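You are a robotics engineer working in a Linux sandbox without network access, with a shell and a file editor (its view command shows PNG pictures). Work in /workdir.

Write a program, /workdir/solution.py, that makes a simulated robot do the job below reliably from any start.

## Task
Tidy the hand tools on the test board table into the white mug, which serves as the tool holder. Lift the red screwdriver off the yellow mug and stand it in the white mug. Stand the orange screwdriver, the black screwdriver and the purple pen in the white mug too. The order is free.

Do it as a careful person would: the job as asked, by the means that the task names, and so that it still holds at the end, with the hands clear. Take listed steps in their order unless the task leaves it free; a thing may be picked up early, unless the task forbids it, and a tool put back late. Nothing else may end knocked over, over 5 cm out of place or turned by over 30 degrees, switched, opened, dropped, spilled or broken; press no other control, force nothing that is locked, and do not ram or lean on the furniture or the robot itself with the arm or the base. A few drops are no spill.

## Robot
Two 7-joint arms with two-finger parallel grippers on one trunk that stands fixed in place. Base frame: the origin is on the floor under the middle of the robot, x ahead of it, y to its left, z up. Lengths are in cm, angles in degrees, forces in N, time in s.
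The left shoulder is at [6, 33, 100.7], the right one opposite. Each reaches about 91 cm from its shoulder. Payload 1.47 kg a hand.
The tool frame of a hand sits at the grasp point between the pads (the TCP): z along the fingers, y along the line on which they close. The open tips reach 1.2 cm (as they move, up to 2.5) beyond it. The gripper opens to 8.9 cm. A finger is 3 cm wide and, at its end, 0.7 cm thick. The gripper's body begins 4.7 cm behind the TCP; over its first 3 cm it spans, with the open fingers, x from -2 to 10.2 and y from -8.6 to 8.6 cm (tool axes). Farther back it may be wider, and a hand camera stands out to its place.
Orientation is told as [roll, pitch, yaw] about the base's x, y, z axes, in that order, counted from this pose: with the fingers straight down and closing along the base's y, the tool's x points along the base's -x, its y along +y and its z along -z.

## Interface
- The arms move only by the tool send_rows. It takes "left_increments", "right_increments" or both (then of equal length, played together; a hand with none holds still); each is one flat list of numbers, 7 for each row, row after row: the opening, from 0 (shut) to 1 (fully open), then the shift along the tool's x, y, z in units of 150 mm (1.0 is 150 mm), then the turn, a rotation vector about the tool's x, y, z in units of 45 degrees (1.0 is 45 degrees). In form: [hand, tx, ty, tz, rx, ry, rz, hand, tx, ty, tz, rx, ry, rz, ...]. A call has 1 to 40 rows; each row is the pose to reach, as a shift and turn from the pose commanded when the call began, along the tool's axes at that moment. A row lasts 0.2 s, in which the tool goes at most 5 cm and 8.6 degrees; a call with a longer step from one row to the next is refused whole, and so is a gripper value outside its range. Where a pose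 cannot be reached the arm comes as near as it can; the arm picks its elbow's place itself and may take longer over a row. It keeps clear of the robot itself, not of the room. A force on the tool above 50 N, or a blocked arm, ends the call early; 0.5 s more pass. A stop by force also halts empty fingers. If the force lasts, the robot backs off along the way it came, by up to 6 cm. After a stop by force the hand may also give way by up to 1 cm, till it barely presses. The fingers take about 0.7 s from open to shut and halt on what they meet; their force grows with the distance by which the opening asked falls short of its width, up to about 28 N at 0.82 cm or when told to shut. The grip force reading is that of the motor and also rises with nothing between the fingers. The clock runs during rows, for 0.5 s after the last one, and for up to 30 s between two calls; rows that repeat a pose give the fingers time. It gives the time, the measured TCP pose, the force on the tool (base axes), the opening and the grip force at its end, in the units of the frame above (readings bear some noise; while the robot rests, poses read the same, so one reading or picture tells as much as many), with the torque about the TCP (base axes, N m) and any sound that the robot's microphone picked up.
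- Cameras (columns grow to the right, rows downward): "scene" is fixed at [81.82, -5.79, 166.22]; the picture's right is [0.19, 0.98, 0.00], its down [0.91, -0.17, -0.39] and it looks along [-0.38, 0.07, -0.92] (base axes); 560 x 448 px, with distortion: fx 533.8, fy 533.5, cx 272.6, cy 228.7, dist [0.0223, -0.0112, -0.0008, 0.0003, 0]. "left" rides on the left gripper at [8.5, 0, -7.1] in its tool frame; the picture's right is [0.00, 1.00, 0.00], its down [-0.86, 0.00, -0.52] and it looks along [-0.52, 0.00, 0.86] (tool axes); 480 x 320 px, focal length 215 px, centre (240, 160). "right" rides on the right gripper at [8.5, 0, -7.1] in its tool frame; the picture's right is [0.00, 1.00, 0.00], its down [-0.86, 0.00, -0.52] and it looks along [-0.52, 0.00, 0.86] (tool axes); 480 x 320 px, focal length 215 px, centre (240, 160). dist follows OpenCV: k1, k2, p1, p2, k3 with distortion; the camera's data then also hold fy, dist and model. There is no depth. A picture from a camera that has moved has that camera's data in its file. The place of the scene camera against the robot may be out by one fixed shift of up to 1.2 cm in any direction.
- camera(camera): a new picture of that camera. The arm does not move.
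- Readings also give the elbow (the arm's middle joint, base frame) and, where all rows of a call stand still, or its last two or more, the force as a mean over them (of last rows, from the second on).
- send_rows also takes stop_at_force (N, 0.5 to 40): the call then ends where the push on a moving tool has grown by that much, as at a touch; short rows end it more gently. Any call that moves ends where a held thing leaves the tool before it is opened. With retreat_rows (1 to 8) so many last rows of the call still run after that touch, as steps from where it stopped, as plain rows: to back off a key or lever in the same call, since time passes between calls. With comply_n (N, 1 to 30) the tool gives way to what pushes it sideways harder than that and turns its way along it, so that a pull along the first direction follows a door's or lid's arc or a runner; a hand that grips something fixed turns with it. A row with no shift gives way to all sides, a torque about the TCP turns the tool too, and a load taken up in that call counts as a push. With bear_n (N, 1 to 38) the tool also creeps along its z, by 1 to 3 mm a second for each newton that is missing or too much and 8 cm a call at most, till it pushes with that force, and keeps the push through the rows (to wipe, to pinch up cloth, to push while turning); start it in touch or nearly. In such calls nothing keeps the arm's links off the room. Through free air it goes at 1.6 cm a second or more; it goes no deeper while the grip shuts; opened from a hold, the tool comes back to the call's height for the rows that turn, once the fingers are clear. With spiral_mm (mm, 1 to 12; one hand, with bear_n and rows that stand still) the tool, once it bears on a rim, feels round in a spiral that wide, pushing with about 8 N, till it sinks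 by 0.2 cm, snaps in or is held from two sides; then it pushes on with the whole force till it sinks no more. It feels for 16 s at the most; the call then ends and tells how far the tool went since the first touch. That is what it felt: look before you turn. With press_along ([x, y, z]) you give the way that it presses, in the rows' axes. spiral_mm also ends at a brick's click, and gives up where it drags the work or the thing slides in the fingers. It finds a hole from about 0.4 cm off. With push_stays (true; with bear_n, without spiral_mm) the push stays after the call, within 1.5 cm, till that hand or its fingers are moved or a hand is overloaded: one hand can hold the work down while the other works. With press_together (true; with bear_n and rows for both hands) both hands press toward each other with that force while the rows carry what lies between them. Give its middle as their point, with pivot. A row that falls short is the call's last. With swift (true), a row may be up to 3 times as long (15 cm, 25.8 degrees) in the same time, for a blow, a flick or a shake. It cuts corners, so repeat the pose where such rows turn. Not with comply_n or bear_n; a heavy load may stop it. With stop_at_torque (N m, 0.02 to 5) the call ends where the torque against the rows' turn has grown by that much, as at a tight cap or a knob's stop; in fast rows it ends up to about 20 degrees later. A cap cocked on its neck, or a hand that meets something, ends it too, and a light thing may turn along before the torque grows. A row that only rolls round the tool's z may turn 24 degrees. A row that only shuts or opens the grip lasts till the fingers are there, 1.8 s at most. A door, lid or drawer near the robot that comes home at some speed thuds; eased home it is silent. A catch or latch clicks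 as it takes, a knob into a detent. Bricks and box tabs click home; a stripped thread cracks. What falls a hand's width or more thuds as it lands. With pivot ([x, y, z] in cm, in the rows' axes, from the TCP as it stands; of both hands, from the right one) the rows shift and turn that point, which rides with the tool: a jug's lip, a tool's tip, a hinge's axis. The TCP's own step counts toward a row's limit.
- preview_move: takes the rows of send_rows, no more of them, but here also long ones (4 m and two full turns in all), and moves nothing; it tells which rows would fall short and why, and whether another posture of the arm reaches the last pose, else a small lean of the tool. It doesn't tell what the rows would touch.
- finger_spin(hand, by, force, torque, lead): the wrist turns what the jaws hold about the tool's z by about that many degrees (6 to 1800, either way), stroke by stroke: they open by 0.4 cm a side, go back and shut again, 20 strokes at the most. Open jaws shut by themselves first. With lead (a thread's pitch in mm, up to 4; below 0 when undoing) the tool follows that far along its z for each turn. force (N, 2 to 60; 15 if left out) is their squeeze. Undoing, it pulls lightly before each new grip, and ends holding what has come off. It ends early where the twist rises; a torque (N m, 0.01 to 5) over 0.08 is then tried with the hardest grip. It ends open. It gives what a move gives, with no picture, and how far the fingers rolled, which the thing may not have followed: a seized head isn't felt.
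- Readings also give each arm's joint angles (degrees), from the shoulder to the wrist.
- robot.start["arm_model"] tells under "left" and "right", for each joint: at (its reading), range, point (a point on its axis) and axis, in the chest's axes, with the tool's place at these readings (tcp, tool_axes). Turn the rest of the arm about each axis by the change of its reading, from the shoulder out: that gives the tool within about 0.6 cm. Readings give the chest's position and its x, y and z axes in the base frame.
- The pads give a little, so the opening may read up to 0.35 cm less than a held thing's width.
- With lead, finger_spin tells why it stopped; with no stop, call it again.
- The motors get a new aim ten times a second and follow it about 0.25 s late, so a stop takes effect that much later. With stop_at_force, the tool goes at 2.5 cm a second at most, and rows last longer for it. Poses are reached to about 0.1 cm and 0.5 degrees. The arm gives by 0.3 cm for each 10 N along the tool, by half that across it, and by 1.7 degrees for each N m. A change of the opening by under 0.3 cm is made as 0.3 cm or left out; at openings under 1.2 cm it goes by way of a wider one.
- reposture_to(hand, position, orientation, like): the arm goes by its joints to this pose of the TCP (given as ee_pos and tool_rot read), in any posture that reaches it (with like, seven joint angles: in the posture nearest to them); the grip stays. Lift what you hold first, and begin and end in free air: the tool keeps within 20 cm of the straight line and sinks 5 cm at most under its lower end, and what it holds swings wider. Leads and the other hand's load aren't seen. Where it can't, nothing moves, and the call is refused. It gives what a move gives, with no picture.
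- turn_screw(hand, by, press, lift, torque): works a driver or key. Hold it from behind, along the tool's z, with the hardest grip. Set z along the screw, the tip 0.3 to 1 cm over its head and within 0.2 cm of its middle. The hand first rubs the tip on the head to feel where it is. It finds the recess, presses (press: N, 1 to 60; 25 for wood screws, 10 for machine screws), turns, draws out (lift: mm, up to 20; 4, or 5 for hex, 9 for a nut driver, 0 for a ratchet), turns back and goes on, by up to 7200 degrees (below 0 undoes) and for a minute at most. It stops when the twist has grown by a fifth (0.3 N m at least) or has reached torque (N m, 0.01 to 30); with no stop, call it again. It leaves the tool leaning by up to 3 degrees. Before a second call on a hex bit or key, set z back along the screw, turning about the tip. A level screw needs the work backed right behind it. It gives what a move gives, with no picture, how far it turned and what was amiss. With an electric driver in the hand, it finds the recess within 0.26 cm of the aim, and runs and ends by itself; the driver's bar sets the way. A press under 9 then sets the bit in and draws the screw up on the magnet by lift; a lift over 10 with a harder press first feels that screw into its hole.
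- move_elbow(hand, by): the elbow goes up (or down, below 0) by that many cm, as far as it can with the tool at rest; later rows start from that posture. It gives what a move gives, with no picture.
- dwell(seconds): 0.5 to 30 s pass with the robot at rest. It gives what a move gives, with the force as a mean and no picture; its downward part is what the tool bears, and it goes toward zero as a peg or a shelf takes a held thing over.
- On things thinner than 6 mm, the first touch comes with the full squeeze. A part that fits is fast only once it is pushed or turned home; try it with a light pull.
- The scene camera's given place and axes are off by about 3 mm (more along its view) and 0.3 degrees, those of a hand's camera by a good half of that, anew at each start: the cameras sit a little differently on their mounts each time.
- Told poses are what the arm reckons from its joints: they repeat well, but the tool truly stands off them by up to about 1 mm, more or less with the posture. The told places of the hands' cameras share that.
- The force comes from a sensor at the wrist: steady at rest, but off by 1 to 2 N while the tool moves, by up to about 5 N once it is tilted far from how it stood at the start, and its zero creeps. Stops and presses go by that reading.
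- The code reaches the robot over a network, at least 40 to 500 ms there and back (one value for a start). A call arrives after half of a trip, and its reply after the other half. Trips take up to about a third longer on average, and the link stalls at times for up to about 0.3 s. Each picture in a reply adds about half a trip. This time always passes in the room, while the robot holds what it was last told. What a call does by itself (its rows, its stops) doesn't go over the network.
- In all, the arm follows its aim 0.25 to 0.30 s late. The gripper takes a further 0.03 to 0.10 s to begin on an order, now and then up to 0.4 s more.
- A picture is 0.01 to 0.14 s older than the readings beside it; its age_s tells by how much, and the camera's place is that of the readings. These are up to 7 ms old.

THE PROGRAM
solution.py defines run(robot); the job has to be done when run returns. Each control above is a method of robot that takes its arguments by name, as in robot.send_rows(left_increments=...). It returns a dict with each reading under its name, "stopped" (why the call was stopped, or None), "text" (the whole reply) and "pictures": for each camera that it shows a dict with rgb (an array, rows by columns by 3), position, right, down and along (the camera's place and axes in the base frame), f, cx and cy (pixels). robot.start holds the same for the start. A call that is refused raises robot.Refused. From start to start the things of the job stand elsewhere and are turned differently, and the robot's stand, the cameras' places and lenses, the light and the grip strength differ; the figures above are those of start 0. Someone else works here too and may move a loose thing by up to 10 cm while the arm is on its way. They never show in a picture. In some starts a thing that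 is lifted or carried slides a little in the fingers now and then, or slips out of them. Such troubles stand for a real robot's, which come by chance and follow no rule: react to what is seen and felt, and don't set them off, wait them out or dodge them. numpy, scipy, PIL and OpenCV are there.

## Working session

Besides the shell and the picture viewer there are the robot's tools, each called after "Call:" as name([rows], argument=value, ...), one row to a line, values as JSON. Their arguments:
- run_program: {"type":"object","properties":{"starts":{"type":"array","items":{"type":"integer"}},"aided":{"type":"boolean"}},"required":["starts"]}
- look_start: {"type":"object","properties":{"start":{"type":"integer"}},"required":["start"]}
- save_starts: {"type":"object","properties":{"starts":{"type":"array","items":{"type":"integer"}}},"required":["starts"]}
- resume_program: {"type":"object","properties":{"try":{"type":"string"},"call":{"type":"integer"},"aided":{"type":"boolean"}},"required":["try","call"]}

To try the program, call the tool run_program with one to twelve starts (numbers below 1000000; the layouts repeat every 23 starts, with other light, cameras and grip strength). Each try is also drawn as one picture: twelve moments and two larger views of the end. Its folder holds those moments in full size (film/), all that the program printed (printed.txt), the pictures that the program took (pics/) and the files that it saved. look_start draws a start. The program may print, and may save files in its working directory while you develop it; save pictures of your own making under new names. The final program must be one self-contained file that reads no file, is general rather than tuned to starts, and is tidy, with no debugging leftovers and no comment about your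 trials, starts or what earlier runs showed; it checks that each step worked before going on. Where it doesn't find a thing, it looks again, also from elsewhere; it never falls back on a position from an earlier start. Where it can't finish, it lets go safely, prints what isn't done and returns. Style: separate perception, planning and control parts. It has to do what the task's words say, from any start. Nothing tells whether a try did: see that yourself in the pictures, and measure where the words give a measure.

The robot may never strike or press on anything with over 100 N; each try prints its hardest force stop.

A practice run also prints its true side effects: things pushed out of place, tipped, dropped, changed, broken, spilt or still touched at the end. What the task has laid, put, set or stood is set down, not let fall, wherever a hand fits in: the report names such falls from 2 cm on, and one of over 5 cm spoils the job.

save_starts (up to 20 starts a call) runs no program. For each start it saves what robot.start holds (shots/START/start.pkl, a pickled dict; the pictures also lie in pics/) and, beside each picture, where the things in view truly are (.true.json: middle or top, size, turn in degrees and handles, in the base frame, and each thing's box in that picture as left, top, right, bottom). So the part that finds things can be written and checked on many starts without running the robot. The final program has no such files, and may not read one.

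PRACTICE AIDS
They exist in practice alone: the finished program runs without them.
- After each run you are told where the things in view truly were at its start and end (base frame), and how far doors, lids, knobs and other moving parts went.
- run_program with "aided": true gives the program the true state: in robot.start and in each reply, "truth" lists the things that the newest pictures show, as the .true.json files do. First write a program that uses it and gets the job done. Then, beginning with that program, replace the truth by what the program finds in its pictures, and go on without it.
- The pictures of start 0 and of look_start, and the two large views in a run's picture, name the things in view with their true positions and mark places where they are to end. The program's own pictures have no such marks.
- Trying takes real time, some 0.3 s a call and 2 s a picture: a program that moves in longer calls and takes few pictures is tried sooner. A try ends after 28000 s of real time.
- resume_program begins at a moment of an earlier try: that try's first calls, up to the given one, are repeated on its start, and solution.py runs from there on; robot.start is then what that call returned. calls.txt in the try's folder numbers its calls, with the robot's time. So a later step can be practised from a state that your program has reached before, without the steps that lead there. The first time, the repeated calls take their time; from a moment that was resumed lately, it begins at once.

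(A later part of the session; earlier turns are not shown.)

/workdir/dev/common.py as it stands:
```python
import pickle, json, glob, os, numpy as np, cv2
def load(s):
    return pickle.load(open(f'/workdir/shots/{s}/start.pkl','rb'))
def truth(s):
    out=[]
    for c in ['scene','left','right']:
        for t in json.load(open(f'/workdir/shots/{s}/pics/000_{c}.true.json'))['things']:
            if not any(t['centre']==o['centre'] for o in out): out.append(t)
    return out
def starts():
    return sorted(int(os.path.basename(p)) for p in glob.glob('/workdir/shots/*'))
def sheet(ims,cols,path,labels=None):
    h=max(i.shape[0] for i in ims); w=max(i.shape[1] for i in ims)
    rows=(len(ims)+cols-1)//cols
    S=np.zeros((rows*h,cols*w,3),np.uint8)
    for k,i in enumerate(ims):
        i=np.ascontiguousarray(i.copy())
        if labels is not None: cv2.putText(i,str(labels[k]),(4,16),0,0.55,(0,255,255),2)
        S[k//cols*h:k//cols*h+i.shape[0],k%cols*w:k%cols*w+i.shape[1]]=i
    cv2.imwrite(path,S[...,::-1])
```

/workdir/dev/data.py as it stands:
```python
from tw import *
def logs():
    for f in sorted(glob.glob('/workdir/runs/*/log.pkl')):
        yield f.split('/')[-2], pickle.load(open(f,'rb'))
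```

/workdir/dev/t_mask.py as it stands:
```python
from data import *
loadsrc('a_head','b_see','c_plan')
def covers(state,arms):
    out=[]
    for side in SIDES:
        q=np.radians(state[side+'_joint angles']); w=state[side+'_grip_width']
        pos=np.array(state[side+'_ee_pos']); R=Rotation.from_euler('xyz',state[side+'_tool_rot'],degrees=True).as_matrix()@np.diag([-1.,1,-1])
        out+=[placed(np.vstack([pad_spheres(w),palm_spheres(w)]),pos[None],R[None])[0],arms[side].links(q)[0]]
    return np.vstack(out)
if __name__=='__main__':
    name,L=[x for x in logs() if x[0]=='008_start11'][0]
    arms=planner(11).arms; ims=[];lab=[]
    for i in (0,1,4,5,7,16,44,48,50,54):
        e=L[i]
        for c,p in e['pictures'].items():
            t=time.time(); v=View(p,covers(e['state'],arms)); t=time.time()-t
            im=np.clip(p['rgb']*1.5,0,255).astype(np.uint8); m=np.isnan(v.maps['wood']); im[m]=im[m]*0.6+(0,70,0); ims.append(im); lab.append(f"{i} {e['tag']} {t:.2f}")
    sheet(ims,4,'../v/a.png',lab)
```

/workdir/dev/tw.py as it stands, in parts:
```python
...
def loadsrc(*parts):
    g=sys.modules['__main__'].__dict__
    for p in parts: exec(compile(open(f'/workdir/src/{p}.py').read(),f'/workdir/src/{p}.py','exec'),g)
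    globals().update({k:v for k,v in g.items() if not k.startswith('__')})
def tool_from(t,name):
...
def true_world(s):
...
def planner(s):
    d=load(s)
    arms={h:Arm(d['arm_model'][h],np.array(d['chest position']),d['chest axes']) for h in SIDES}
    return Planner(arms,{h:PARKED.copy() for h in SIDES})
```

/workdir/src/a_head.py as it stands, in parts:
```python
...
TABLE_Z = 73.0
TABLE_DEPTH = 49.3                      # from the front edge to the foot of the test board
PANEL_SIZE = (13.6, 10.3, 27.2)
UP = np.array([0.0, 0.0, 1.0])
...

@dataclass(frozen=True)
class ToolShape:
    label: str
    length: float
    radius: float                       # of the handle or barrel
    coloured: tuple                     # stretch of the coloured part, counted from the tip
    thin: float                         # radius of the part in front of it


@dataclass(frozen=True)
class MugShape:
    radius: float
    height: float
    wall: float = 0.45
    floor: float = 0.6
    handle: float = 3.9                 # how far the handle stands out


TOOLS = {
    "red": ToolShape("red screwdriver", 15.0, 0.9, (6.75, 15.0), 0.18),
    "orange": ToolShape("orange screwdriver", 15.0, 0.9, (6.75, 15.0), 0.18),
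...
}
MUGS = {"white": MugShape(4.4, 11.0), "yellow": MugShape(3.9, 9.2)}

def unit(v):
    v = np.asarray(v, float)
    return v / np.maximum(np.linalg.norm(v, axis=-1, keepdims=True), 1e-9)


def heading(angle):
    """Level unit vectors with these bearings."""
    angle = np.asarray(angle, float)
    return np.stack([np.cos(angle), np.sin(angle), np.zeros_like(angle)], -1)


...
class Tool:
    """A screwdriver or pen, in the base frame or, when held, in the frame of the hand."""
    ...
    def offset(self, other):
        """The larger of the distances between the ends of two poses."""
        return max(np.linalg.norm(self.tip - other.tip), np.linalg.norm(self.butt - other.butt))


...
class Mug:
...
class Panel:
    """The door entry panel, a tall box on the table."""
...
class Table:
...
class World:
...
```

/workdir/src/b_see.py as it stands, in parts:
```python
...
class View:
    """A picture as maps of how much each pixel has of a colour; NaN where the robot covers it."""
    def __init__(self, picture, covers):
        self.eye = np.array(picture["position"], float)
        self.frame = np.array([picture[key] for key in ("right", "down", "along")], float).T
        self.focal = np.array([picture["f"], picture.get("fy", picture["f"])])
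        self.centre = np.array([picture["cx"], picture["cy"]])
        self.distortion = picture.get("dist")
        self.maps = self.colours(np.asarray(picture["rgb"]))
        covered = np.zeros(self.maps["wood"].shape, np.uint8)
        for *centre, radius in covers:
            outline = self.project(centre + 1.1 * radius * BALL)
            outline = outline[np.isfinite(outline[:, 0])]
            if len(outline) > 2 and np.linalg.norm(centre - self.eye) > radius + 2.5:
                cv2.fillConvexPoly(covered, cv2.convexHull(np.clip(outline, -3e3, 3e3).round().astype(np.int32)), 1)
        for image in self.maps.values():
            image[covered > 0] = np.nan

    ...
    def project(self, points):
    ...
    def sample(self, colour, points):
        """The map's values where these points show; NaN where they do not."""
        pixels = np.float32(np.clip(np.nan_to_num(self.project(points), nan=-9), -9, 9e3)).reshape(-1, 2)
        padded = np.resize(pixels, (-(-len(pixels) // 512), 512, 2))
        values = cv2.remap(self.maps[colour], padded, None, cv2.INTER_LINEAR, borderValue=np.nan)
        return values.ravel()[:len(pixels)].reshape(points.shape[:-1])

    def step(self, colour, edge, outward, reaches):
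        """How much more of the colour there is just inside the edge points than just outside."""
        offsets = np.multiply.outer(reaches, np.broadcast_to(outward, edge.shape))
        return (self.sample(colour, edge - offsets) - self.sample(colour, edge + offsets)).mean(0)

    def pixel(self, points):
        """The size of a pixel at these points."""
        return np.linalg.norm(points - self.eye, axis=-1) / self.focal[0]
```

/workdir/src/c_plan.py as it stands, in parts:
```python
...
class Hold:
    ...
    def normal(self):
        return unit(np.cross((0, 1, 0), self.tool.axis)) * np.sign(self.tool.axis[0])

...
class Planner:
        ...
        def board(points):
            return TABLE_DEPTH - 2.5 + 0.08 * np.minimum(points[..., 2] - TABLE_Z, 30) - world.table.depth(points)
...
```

View /workdir/v/a.png

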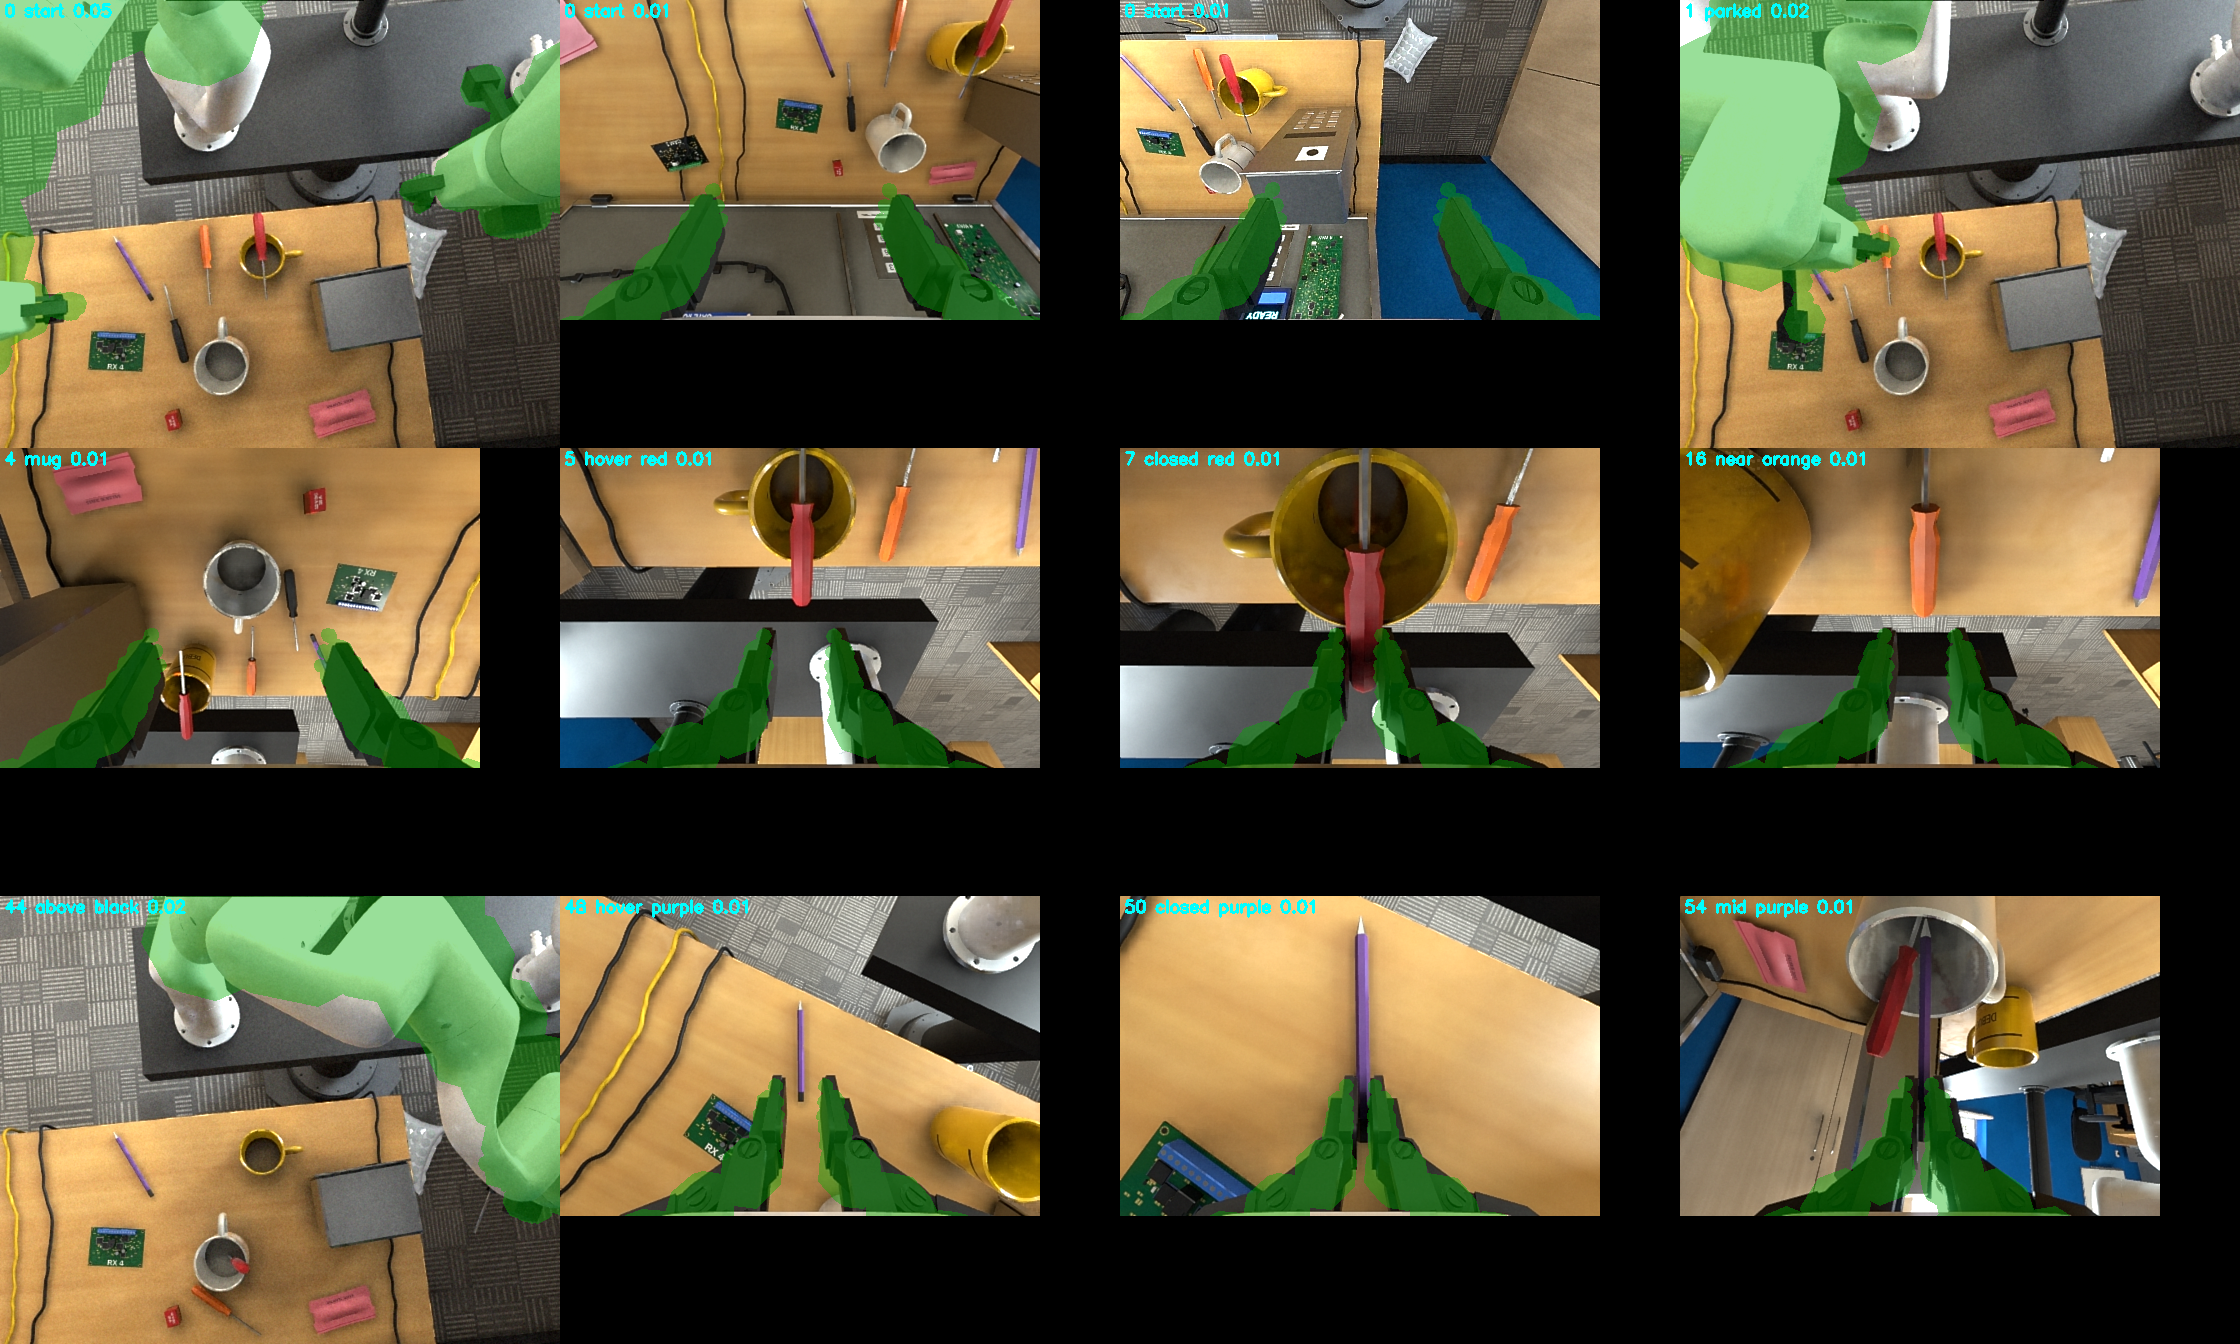

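```bash
cd /workdir; python - <<'E'
a=open('src/a_head.py').read()
i=a.index("@dataclass(frozen=True)\nclass ToolShape"); j=a.index("@dataclass(frozen=True)\nclass MugShape")
a=a[:i]+'''@dataclass(frozen=True)
class ToolShape:
    """Places along a tool are counted back from its tip."""
    length: float
    radius: float                       # of the handle or barrel
    profile: tuple                      # places and radii along the coloured part
    metal: tuple                        # places on the bare metal
    cap: tuple = ()                     # places on a black end cap
    thin: float = 0.18                  # radius of the metal

    @property
    def coloured(self):
        return self.profile[0][0], self.profile[-1][0]

    @property
    def middle(self):
        return sum(self.coloured) / 2


'''+a[j:]
i=a.index("TOOLS = {"); j=a.index("MUGS = {")
a=a[:i]+'''SCREWDRIVER = ToolShape(15.0, 0.9, ((6.75, 0.75), (7.7, 0.6), (8.6, 0.88), (14.2, 0.88), (15.0, 0.5)),
                        metal=(0.6, 1.6, 2.6, 3.6, 4.6, 5.8))
PEN = ToolShape(14.2, 0.37, ((1.3, 0.37), (12.9, 0.37)), metal=(0.7, 0.95), cap=(13.3, 13.8))
TOOLS = {"red": SCREWDRIVER, "orange": SCREWDRIVER, "black": SCREWDRIVER, "purple": PEN}
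'''+a[j:]
open('src/a_head.py','w').write(a)
b=open('src/b_see.py').read()
b=b.replace("""        for image in self.maps.values():
            image[covered > 0] = np.nan""","""        covered = cv2.dilate(covered, np.ones((9, 9), np.uint8)) > 0
        for image in self.maps.values():
            image[covered] = np.nan""")
b=b[:b.index("    def pixel(self, points):")]
b+='''    def ridge(self, colour, points, aside):
        """How much more of the colour there is at the points than to either side of them."""
        flanks = np.maximum(self.sample(colour, points + aside), self.sample(colour, points - aside))
        return self.sample(colour, points) - flanks


def tally(*parts):
    """Weighted sum of the mean evidence of each part, and the share of it that could be seen."""
    score = sum(weight * np.nan_to_num(values).mean(-1) for weight, values in parts)
    return score, sum(weight * np.isfinite(values).mean(-1) for weight, values in parts)


def climb(score, start, spread, rounds=16):
    """The parameters near start with the highest score, and that score."""
    noise = np.random.default_rng(0).normal(size=(rounds, 60, len(start)))
    centre = best = np.array(start, float)
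    for k in range(rounds):
        tries = np.vstack([best, centre, centre + np.multiply(spread, 0.8 ** k * noise[k])])
        values = score(tries)
        order = np.argsort(-values)
        best, centre = tries[order[0]], tries[order[:6]].mean(0)
    return best, values[order[0]]


def search(score, starts, spread, count=4):
    """Climbs from the best few of many starts that differ from each other."""
    if not len(starts):
        return None, -np.inf
    values = np.concatenate([score(part) for part in np.array_split(starts, len(starts) // 3000 + 1)])
    peaks = []
    while len(peaks) < count and values.max() > -np.inf:
        start = starts[values.argmax()]
        values[(np.abs(starts - start) <= 5 * np.array(spread)).all(1)] = -np.inf
        peaks.append(climb(score, start, spread))
    return max(peaks, key=lambda peak: peak[1])


def table_grid(table, spacing, height, margin=0.0):
    """Points at one height over the table top, and over a margin in front of it."""
    depth, across = np.meshgrid(np.arange(-margin, TABLE_DEPTH, spacing), np.arange(-85, 85, spacing))
    return ((depth + table.front)[..., None] * table.inward + across[..., None] * np.cross(UP, table.inward)
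            + height * UP)


def with_bearings(places, bearings):
    return np.c_[np.repeat(places, len(bearings), 0), np.tile(bearings, len(places))]


# ---- furniture

def find_table(views):
    """The table, from where its wood ends at the front edge and at the test board."""
    def score(poses):
        inward = heading(poses[:, 0])[:, None]
        edge = (poses[:, 1, None, None] * inward + np.arange(-70, 71, 3)[:, None] * np.cross(UP, inward)
                + TABLE_Z * UP)
        return sum(np.nansum(view.step("wood", edge, -inward, (0.7, 2.0, 4.0)), 1)
                   + np.nansum(view.step("wood", edge + TABLE_DEPTH * inward, inward, (1.5, 3.0)), 1) for view in views)

    starts = np.array(list(product(np.radians(range(-90, 91, 3)), np.arange(10, 76, 2.0))))
    (bearing, front), edge_points = search(score, starts, (0.02, 1.0))
    return Table(heading(bearing), front) if edge_points > 12 else None


def panel_match(view, poses):
    """Evidence of the panel's grey top and of its edges at these poses (x, y, yaw)."""
    half = np.array(PANEL_SIZE) / 2
    axes = np.stack([heading(poses[:, 2]), heading(poses[:, 2] + np.pi / 2), np.tile(UP, (len(poses), 1))], 1)
    centre = np.c_[poses[:, :2], np.full(len(poses), TABLE_Z + half[2])]
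    eye = np.einsum("nij,nj->ni", axes, view.eye - centre)
    edges = []
    for along, (a, b) in product(range(3), product((-1, 1), repeat=2)):
        i, j = (along + 1) % 3, (along + 2) % 3
        local = np.zeros((5, 3))
        local[:, along], local[:, i], local[:, j] = np.linspace(-0.8, 0.8, 5), a, b
        points = centre[:, None] + (local * half) @ axes
        across = 0.7 * unit(np.cross(axes[:, None, along], points - view.eye))
        change = sum(np.abs(view.step(colour, points, across, (1.0,))) for colour in ("light", "light", "pale"))
        shows = (a * eye[:, i] > half[i]) | (b * eye[:, j] > half[j])
        edges.append(np.where(shows[:, None], np.tanh(change), np.nan))
    top = np.array([(x, y, 1) for x, y in product((-0.8, 0, 0.8), repeat=2)]) * half
    grey = view.sample("pale", centre[:, None] + top @ axes)
    return tally((1.0, np.concatenate(edges, 1) - 0.25), (0.15, grey - 0.5))


def find_panel(views, table):
    grid = table_grid(table, 1.2, TABLE_Z + PANEL_SIZE[2]).reshape(-1, 3)
    grid = grid[np.abs(table.depth(grid) - TABLE_DEPTH / 2) < TABLE_DEPTH / 2 - 5]
    ring = grid[:, None] + 3.5 * heading(np.arange(6))
    grey = np.concatenate([view.sample("pale", ring) for view in views], 1)
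    places = grid[(np.sum(grey > 0.5, 1) > 1) & (np.sum(grey < 0.3, 1) < 2), :2]
    starts = with_bearings(places, np.radians(range(0, 180, 12)))
    pose, score = search(lambda poses: sum(panel_match(view, poses)[0] for view in views), starts, (0.7, 0.7, 0.1))
    return (Panel(pose[:2], pose[2]) if pose is not None else None), score


# ---- mugs

def mug_match(view, name, places):
    """Evidence of a mug's outline at these places: its rim behind, its foot in front."""
    shape = MUGS[name]
    out = heading(np.radians(range(0, 360, 10)))
    rim = np.c_[places, np.full(len(places), TABLE_Z + shape.height)][:, None] + shape.radius * out
    facing = np.sum((view.eye - rim) * out, -1, keepdims=True) > 0
    outline = view.step(name, rim - facing * (shape.height - 0.3) * UP, out, (0.2, 0.6))
    lip = np.clip(view.ridge("light", rim - shape.wall / 2 * out, 0.6 * out) / 0.3, -0.3, 1)
    return tally((0.75, outline), (0.25, lip))


def find_handle(view, mug):
    """The bearing of a mug's handle, or None if it does not show."""
    shape = mug.shape
    bearings = np.radians(range(0, 360, 4))
    out = heading(bearings)[:, None]
    reach, drop = np.array([(1.0, 1.8), (1.8, 1.8), (2.6, 2.0), (3.3, 3.0), (3.3, 5.0)]).T
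    loop = mug.rim + (shape.radius + reach[:, None]) * out - drop[:, None] * UP
    score, _ = tally((1.0, view.ridge(mug.name, loop, 1.2 * np.cross(UP, out))))
    return bearings[score.argmax()] if score.max() > 0.3 else None


def find_mug(view, name, table):
    """The likeliest mug of this colour in the view, and how sure that is."""
    shape = MUGS[name]
    grid = table_grid(table, 0.7, TABLE_Z + shape.height).reshape(-1, 3)
    ring = view.sample(name, grid[:, None] + (shape.radius - 0.6) * heading(np.arange(8) * np.pi / 4))
    places = grid[np.sum(ring > 0.4, 1) >= 4, :2]
    xy, score = search(lambda places: mug_match(view, name, places)[0], places, (0.4, 0.4), 2)
    if xy is None:
        return None, 0.0
    mug = Mug(name, xy)
    return replace(mug, handle=find_handle(view, mug)), score


# ---- tools

def tool_match(view, name, tip, axis):
    """Evidence of a tool's coloured part and of its bare metal, at many poses."""
    shape = TOOLS[name]
    places, radii = np.array(shape.profile).T

    def at(back):
        return tip[:, None] - np.array(back)[:, None] * axis[:, None]

    sight = unit(at([shape.middle]) - view.eye)
    side = unit(np.cross(axis[:, None], sight))
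    ahead = np.cross(sight, side)
    end_on = np.abs(np.sum(sight * axis[:, None], -1, keepdims=True))
    back = np.linspace(places[0] + 0.5, places[-1] - 0.8, 8)
    wide, reaches = np.interp(back, places, radii)[:, None], (0.15, min(0.5, 0.9 * shape.radius))
    left, right = (view.step(name, at(back) + wide * way, way, reaches) for way in (side, -side))
    ends = [view.step(name, at([places[k]]) + radii[k] * (0.8 * end_on * way + np.array([[-0.5], [0.5]]) * side),
                      way, (0.15, 0.45, 1.0)) for k, way in ((0, ahead), (-1, -ahead))]
    marks = [np.minimum(1.4 * view.ridge("pale", at(shape.metal), 0.6 * side), 1),
             view.step("pale", at([0.0]), ahead, (0.3, 0.7))]
    if shape.cap:
        marks[1] = view.ridge("black", at(shape.cap), 0.8 * side)
    return tally((0.46, (left + right) / 4 + np.minimum(left, right) / 2), (0.3, np.concatenate(ends, 1)),
                 (0.24, np.concatenate(marks, 1)))


def lying_poses(name, poses):
    """Tips and axes from rows of x, y, z of the coloured part's middle, dip and bearing."""
    axis = np.cos(poses[:, 3:4]) * heading(poses[:, 4]) - np.sin(poses[:, 3:4]) * UP
    return poses[:, :3] + TOOLS[name].middle * axis, axis


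def find_lying(view, name, places, dip):
    """The likeliest tool with its middle near one of the places, all of one height, and its score."""
    shape = TOOLS[name]
    places = places[view.sample(name, places) > 0.45]
    ring = view.sample(name, places[:, None] + (shape.radius + 0.9) * heading(np.arange(12) * np.pi / 6))
    purity = view.sample(name, places) - np.nan_to_num(ring, nan=0.3).mean(1)
    places = places[np.argsort(-purity)[:min(300, np.sum(purity > 0.2))]]
    if not len(places):
        return None, 0.0
    height = places[0, 2]

    def resting(flat):
        return np.c_[flat[:, :2], np.tile((height, dip), (len(flat), 1)), flat[:, 2]]

    def score(poses):
        return tool_match(view, name, *lying_poses(name, poses))[0]

    starts = with_bearings(places[:, :2], np.radians(range(0, 360, 10)))
    flat, _ = search(lambda flat: score(resting(flat)), starts, (0.3, 0.3, 0.06), 3)
    flat, best = max((climb(lambda flat: score(resting(flat)), flat + (0, 0, turn), (0.3, 0.3, 0.03))
                      for turn in (0, np.pi)), key=lambda peak: peak[1])
    pose = resting(flat[None])[0]
    ray = (view.eye - pose[:3]) / (view.eye[2] - height)

    def raised(change):
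        return pose + np.c_[change[:, :2], np.zeros(len(change)), change[:, 3:]] + np.outer(change[:, 2], (*ray, 0, 0))

    def free_score(change):
        return score(raised(change)) - 0.02 * np.abs(change[:, 2]) - 0.15 * np.abs(change[:, 3])

    change, free = climb(free_score, np.zeros(5), (0.2, 0.2, 1.0, 0.12, 0.03), 22)
    if free > best + 0.05:
        pose, best = raised(change[None])[0], free
    tip, axis = lying_poses(name, pose[None])
    return Tool(name, tip[0], axis[0]), best


def find_standing(view, name, mug):
    """The likeliest tool that stands on its tip in this mug, and its score."""
    inner = mug.shape.radius - mug.shape.wall
    foot, top = inner - 0.7, inner - 1.15 * TOOLS[name].radius

    def poses(offsets):
        tip = mug.floor + np.c_[offsets[:, :2], np.zeros(len(offsets))]
        return tip, unit(tip - mug.rim - np.c_[offsets[:, 2:], np.zeros(len(offsets))])

    def score(offsets):
        low, high = np.linalg.norm(offsets[:, :2], axis=1), np.linalg.norm(offsets[:, 2:], axis=1)
        odd = 0.1 * np.maximum(low - foot, 0) + 0.1 * np.maximum(high - top, 0) + 0.02 * np.abs(high - top)
        return tool_match(view, name, *poses(offsets))[0] - odd

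    feet = np.vstack([(0, 0), foot * heading(np.radians(range(0, 360, 30)))[:, :2]])
    starts = np.array([(*a, *b) for a, b in product(feet, top * heading(np.radians(range(0, 360, 8)))[:, :2])])
    offsets, best = search(score, starts, (0.7, 0.7, 0.25, 0.25), 2)
    tip, axis = poses(offsets[None])
    return Tool(name, tip[0], axis[0]), best


def find_tool(view, name, world):
    """Where the tool may be, with scores: on the table, across a mug or in one."""
    radius = TOOLS[name].radius
    grid = table_grid(world.table, 0.4, TABLE_Z + radius, margin=6).reshape(-1, 3)
    found = [find_lying(view, name, grid, 0.0)]
    for mug in world.mugs.values():
        near = grid[np.linalg.norm(grid[:, :2] - mug.xy, axis=1) < mug.shape.radius + 2]
        dip = np.arctan2(radius - TOOLS[name].thin, 1.75 * mug.shape.radius) * (TOOLS[name] is SCREWDRIVER)
        found += [find_lying(view, name, near + mug.shape.height * UP, dip), find_standing(view, name, mug)]
    return [(tool, score) for tool, score in found if tool is not None]
'''
open('src/b_see.py','w').write(b)
E
cd dev; cat > t_see.py <<'E'
from t_mask import *
loadsrc('a_head','b_see','c_plan')
import warnings; warnings.simplefilter('error')
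np.set_printoptions(precision=1,suppress=True,linewidth=190)
def wrap(a,p=360): return (np.degrees(a)+p/2)%p-p/2
for s in [int(a) for a in sys.argv[1:]] or starts():
    d=load(s); w=true_world(s); arms=planner(s).arms; t0=time.time()
    V={c:View(p,covers(d,arms)) for c,p in d['pictures'].items()}
    T=find_table(list(V.values())); t1=time.time()
    P,ps=find_panel(list(V.values()),T); t2=time.time()
    out=f"{s:2d} T {wrap(np.arctan2(T.inward[1],T.inward[0])-np.arctan2(w.table.inward[1],w.table.inward[0])):4.1f} {T.depth(w.mugs['yellow'].floor):4.1f} P {np.linalg.norm(P.xy-w.panel.xy):4.1f} {wrap(P.yaw-w.panel.yaw,180):3.0f} {ps:.2f}"
    W=World(T,P)
    for n in MUGS:
        m,sc=find_mug(V['scene'],n,T); W.mugs[n]=m
        out+=f" {n[0]} {np.linalg.norm(m.xy-w.mugs[n].xy):4.1f} {'None' if m.handle is None else '%4.0f'%wrap(m.handle-w.mugs[n].handle)} {sc:.2f}"
    t3=time.time()
    for n in TOOLS:
        f=sorted(find_tool(V['scene'],n,W),key=lambda x:-x[1]); t,sc=f[0]
        out+=f" |{n[0]} {t.offset(w.tools[n]):4.1f} {sc:.2f}/{f[1][1]:.2f}"
    print(out,f'{t1-t0:.1f} {t2-t1:.1f} {t3-t2:.1f} {time.time()-t3:.1f}')
E
python t_see.py
```

```text
Exception ignored in: <_io.FileIO name='/workdir/shots/0/start.pkl' mode='rb' closefd=True>
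Traceback (most recent call last):
  File "/workdir/dev/common.py", line 3, in load
    return pickle.load(open(f'/workdir/shots/{s}/start.pkl','rb'))
ResourceWarning: unclosed file <_io.BufferedReader name='/workdir/shots/0/start.pkl'>
Exception ignored in: <_io.FileIO name='/workdir/shots/0/pics/000_scene.true.json' mode='rb' closefd=True>
Traceback (most recent call last):
  File "/workdir/dev/common.py", line 7, in truth
    for t in json.load(open(f'/workdir/shots/{s}/pics/000_{c}.true.json'))['things']:
ResourceWarning: unclosed file <_io.TextIOWrapper name='/workdir/shots/0/pics/000_scene.true.json' mode='r' encoding='UTF-8'>
Exception ignored in: <_io.FileIO name='/workdir/shots/0/pics/000_left.true.json' mode='rb' closefd=True>
Traceback (most recent call last):
  File "/workdir/dev/common.py", line 7, in truth
    for t in json.load(open(f'/workdir/shots/{s}/pics/000_{c}.true.json'))['things']:
ResourceWarning: unclosed file <_io.TextIOWrapper name='/workdir/shots/0/pics/000_left.true.json' mode='r' encoding='UTF-8'>
Exception ignored in: <_io.FileIO name='/workdir/shots/0/pics/000_right.true.json' mode='rb' closefd=True>
Traceback (most recent call last):
  File "/workdir/dev/common.py", line 7, in truth
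    for t in json.load(open(f'/workdir/shots/{s}/pics/000_{c}.true.json'))['things']:
ResourceWarning: unclosed file <_io.TextIOWrapper name='/workdir/shots/0/pics/000_right.true.json' mode='r' encoding='UTF-8'>
Exception ignored in: <_io.FileIO name='/workdir/shots/0/start.pkl' mode='rb' closefd=True>
Traceback (most recent call last):
  File "/workdir/dev/common.py", line 3, in load
    return pickle.load(open(f'/workdir/shots/{s}/start.pkl','rb'))
ResourceWarning: unclosed file <_io.BufferedReader name='/workdir/shots/0/start.pkl'>
Traceback (most recent call last):
  File "/workdir/dev/t_see.py", line 8, in <module>
    V={c:View(p,covers(d,arms)) for c,p in d['pictures'].items()}
                ~~~~~~^^^^^^^^
  File "/workdir/dev/t_mask.py", line 5, in covers
    for side in SIDES:
                ^^^^^
NameError: name 'SIDES' is not defined
```

```bash
cd /workdir/dev; python - <<'E'
s=open('tw.py').read()
s=s.replace("    globals().update({k:v for k,v in g.items() if not k.startswith('__')})","    for m in ('tw','t_mask','data'):\n        if m in sys.modules: sys.modules[m].__dict__.update({k:v for k,v in g.items() if not k.startswith('__')})")
open('tw.py','w').write(s)
E
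sed -i "s/warnings.simplefilter('error')/warnings.simplefilter('error',RuntimeWarning)/" t_see.py; python t_see.py 2>&1 | tail -40
```

```text
Traceback (most recent call last):
  File "/workdir/dev/t_see.py", line 18, in <module>
    f=sorted(find_tool(V['scene'],n,W),key=lambda x:-x[1]); t,sc=f[0]
             ~~~~~~~~~^^^^^^^^^^^^^^^^
  File "/workdir/src/b_see.py", line 306, in find_tool
    found += [find_lying(view, name, near + mug.shape.height * UP, dip), find_standing(view, name, mug)]
              ~~~~~~~~~~^^^^^^^^^^^^^^^^^^^^^^^^^^^^^^^^^^^^^^^^^^^^^^^
  File "/workdir/src/b_see.py", line 244, in find_lying
    ring = view.sample(name, places[:, None] + (shape.radius + 0.9) * heading(np.arange(12) * np.pi / 6))
  File "/workdir/src/b_see.py", line 66, in sample
    values = cv2.remap(self.maps[colour], padded, None, cv2.INTER_LINEAR, borderValue=np.nan)
cv2.error: OpenCV(4.12.0) /io/opencv/modules/imgproc/src/imgwarp.cpp:1703: error: (-215:Assertion failed) !_map1.empty() in function 'remap'
```

```bash
cd /workdir/dev; sed -i 's|padded = np.resize(pixels, (-(-len(pixels) // 512), 512, 2))|padded = np.resize(pixels, (len(pixels) // 512 + 1, 512, 2))|' ../src/b_see.py;  python t_see.py 2>&1 | tail -40
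```

```text
 0 T -0.3  9.6 P  0.6  -0 0.62 w  0.6    1 0.60 y  0.5    1 0.43 |r  0.6 0.77/0.72 |o  0.6 0.74/0.21 |b 25.7 0.29/0.22 |p  0.7 0.86/0.07 0.7 1.7 0.2 2.3
 2 T  0.2  8.2 P  0.4   0 0.61 w  0.3    3 0.57 y  0.1   -2 0.45 |r  0.2 0.84/0.77 |o  0.1 0.79/0.40 |b  0.0 0.56/0.28 |p  0.1 0.86/0.11 0.6 2.1 0.1 2.3
 3 T -1.0  9.4 P  0.3  -1 0.81 w  0.1   -1 0.64 y  0.2    1 0.38 |r  0.2 0.73/0.64 |o  0.2 0.74/0.23 |b 22.5 0.33/0.24 |p  0.3 0.85/0.09 0.6 1.7 0.2 2.5
 4 T -0.6  9.4 P  0.3  -3 0.74 w  0.2   -1 0.60 y  0.2   -3 0.36 |r  0.3 0.64/0.60 |o  0.7 0.54/0.35 |b 60.3 0.28/0.26 |p  0.2 0.81/0.11 0.6 1.7 0.2 2.3
 6 T  1.5  9.7 P  0.5  -2 0.73 w  0.3 None 0.56 y  0.2    1 0.38 |r  0.3 0.76/0.69 |o  0.3 0.71/0.15 |b  0.5 0.51/0.30 |p  0.4 0.92/0.08 0.6 1.5 0.1 2.7
 8 T -1.0 10.4 P  0.8   2 0.73 w  0.8    2 0.59 y  1.3    1 0.40 |r  1.2 0.77/0.67 |o  1.1 0.82/0.44 |b  0.9 0.52/0.24 |p  1.0 0.87/0.06 0.5 1.6 0.1 2.7
 9 T -0.3  9.2 P  0.5  -0 0.51 w  0.8 None 0.60 y  0.7    1 0.39 |r  0.7 0.73/0.69 |o  0.7 0.78/0.32 |b  0.7 0.47/0.28 |p  0.7 0.94/0.07 0.7 1.6 0.1 3.1
10 T -0.5  9.8 P  0.7  -2 0.73 w  0.5 None 0.53 y  0.9    5 0.36 |r  0.9 0.72/0.64 |o  0.7 0.74/0.17 |b  0.8 0.55/0.32 |p  0.7 0.86/0.08 0.6 1.6 0.1 2.8
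11 T  0.3  9.2 P  0.4  -2 0.73 w  1.3   -4 0.61 y  1.1   -2 0.44 |r  1.1 0.78/0.67 |o  1.3 0.72/0.32 |b  1.5 0.52/0.41 |p  1.4 0.87/0.12 0.6 2.0 0.1 2.6
12 T -0.1  9.0 P  0.4   1 0.68 w  0.1   -2 0.59 y  0.2   -2 0.40 |r  0.2 0.84/0.75 |o  0.3 0.83/0.51 |b  0.1 0.47/0.26 |p  0.2 0.67/0.12 0.6 1.7 0.1 2.9
13 T -0.8  9.2 P  0.7   1 0.62 w  0.6    1 0.59 y  0.5   -3 0.41 |r  0.6 0.69/0.65 |o  0.6 0.72/0.47 |b  0.6 0.42/0.25 |p 15.0 0.77/0.07 0.7 1.6 0.1 3.1
14 T  0.3 10.2 P  1.1   5 0.79 w  1.3    2 0.55 y  1.6 None 0.37 |r  1.7 0.71/0.60 |o  1.5 0.74/0.52 |b  1.4 0.57/0.31 |p  1.5 0.89/0.12 0.6 2.0 0.2 3.0
15 T -0.1 17.8 P  0.8 -12 0.48 w  0.8    0 0.43 y  1.0 None 0.26 |r  0.8 0.34/0.26 |o  0.9 0.73/0.30 |b 31.4 0.56/0.24 |p  0.9 0.78/0.09 0.6 2.0 0.1 2.3
16 T  0.3  9.3 P  0.2  -1 0.65 w  0.4    0 0.53 y  0.7    2 0.49 |r  0.5 0.82/0.72 |o  0.5 0.82/0.32 |b  0.5 0.56/0.36 |p  0.5 0.90/0.08 0.8 2.1 0.1 2.8
17 T -0.0  9.3 P  0.5  -2 0.48 w  1.5    3 0.51 y  1.5 None 0.34 |r  1.3 0.74/0.70 |o  1.2 0.62/0.25 |b  1.2 0.47/0.25 |p  1.2 0.87/0.06 0.5 2.4 0.3 2.7
18 T -0.4  9.6 P  0.0  -2 0.78 w  0.4    1 0.57 y  0.1    1 0.44 |r  0.3 0.79/0.72 |o  0.6 0.77/0.25 |b  0.5 0.52/0.31 |p 14.6 0.75/0.08 0.6 1.5 0.2 3.0
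19 T  1.5 13.6 P  0.4   4 0.70 w  0.5   -3 0.63 y  0.3    2 0.41 |r  0.5 0.78/0.70 |o  0.6 0.82/0.25 |b  0.4 0.49/0.21 |p  0.7 0.90/0.08 0.6 2.1 0.1 2.4
21 T  1.0  9.5 P  0.6   3 0.86 w  0.8   -2 0.56 y  0.8    6 0.44 |r  1.0 0.85/0.77 |o  0.9 0.83/0.51 |b  0.9 0.65/0.25 |p  1.0 0.86/0.12 0.6 2.3 0.2 3.4
22 T  0.1 11.6 P  1.0   0 0.52 w  1.7   -1 0.47 y  1.3   -2 0.39 |r  1.3 0.85/0.76 |o  1.7 0.79/0.49 |b  1.7 0.48/0.23 |p  1.6 0.92/0.15 0.9 1.5 0.1 2.6
23 T  0.1  8.7 P  0.5  -1 0.55 w  1.5    1 0.58 y  1.6    1 0.44 |r  1.3 0.81/0.68 |o  1.3 0.79/0.20 |b  1.3 0.62/0.26 |p  1.1 0.92/0.09 0.7 1.7 0.1 3.4
25 T -0.0  8.7 P  0.5   0 0.80 w  0.8   -1 0.55 y  0.6 None 0.37 |r  0.7 0.81/0.68 |o  0.8 0.84/0.25 |b  0.8 0.52/0.29 |p  0.7 0.79/0.14 0.6 1.9 0.2 4.0
26 T -1.0 10.0 P  0.8   1 0.67 w  0.5   -5 0.61 y  0.5    1 0.41 |r  0.6 0.72/0.68 |o  0.8 0.64/0.40 |b  2.1 0.30/0.26 |p  0.7 0.86/0.14 0.6 1.9 0.2 3.0
27 T -0.1  9.7 P  0.4  -1 0.86 w  1.2   -1 0.55 y  1.1    1 0.41 |r  1.1 0.76/0.69 |o  1.1 0.69/0.46 |b  0.8 0.45/0.24 |p  0.8 0.79/0.12 0.7 2.3 0.3 3.6
29 T -1.0  9.8 P  0.9  -1 0.55 w  0.5    1 0.59 y  0.4 None 0.36 |r  0.6 0.72/0.68 |o  0.6 0.72/0.16 |b  0.4 0.53/0.21 |p  0.6 0.81/0.05 0.6 2.1 0.1 3.8
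31 T -1.7  9.6 P  0.4  -1 0.70 w  0.7 None 0.53 y  0.7    1 0.46 |r  0.7 0.69/0.65 |o  0.6 0.75/0.17 |b  0.8 0.50/0.31 |p  0.6 0.78/0.07 0.7 1.6 0.1 2.6
32 T -0.1  9.6 P  0.3  -3 0.53 w  0.5 None 0.54 y  0.5    1 0.40 |r  0.6 0.74/0.69 |o  0.5 0.80/0.21 |b  1.0 0.48/0.33 |p  0.6 0.90/0.08 0.6 1.7 0.1 3.7
33 T -0.4  9.1 P  0.2   4 0.77 w  0.5    1 0.62 y  0.7    1 0.47 |r  0.5 0.72/0.64 |o  0.6 0.72/0.54 |b  0.7 0.45/0.28 |p  0.8 0.75/0.06 0.6 1.9 0.2 2.7
34 T  0.2  9.1 P  0.5  -2 0.61 w  0.6 None 0.51 y  0.5    2 0.35 |r  0.5 0.68/0.65 |o  0.6 0.68/0.31 |b  0.9 0.31/0.21 |p  0.4 0.70/0.05 0.5 2.3 0.2 2.6
35 T  0.0  8.4 P  0.1  -2 0.87 w  0.4   -2 0.54 y  0.4    2 0.40 |r  0.4 0.77/0.71 |o  0.5 0.85/0.58 |b  0.3 0.54/0.31 |p  0.5 0.63/0.10 0.5 1.7 0.2 2.7
36 T -1.0  9.1 P  0.1  -1 0.76 w  0.9    1 0.54 y  0.7    1 0.35 |r  0.5 0.64/0.63 |o  0.6 0.65/0.25 |b  0.4 0.48/0.33 |p  0.6 0.80/0.06 0.5 1.6 0.1 2.8
37 T -1.0  9.5 P  0.6   4 0.75 w  0.6    2 0.58 y  0.7    1 0.37 |r  0.8 0.69/0.66 |o  0.8 0.63/0.32 |b  0.9 0.41/0.23 |p  0.7 0.87/0.12 0.6 1.9 0.2 4.2
38 T  0.9 17.5 P  0.8  -0 0.55 w  1.0    0 0.44 y  0.6 None 0.30 |r  0.8 0.66/0.60 |o  0.9 0.68/0.26 |b  0.5 0.40/0.29 |p  1.0 0.75/0.10 0.7 2.3 0.2 3.0
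39 T  0.4  9.4 P  0.4   0 0.83 w  0.6    0 0.69 y  0.6   -2 0.45 |r  0.8 0.78/0.71 |o  0.8 0.53/0.22 |b  1.0 0.52/0.39 |p  0.7 0.86/0.12 0.6 2.1 0.1 2.8
```

```bash
cd /workdir/dev; cat > t_maps.py <<'E'
from t_mask import *
loadsrc('a_head','b_see','c_plan')
ims=[];lab=[]
for s in (0,3,4,15,34,26,19,36):
    d=load(s); w=true_world(s); arms=planner(s).arms
    p=d['pictures']['scene']; v=View(p,covers(d,arms))
    c=v.project(w.tools['black'].at(9)).astype(int); x,y=np.clip(c[0]-70,0,420),np.clip(c[1]-70,0,308)
    cut=lambda im:cv2.resize(im[y:y+140,x:x+140],None,fx=2,fy=2,interpolation=cv2.INTER_CUBIC)
    ims.append(cut(p['rgb'])); lab.append(s)
    for k in('black','grey','yellow'): ims.append(cut(np.repeat((np.nan_to_num(v.maps[k],nan=.5)*255).astype(np.uint8)[...,None],3,2))); lab.append(k)
sheet(ims,8,'../v/a.png',lab)
E
python t_maps.py
```

```text
(no output)
```

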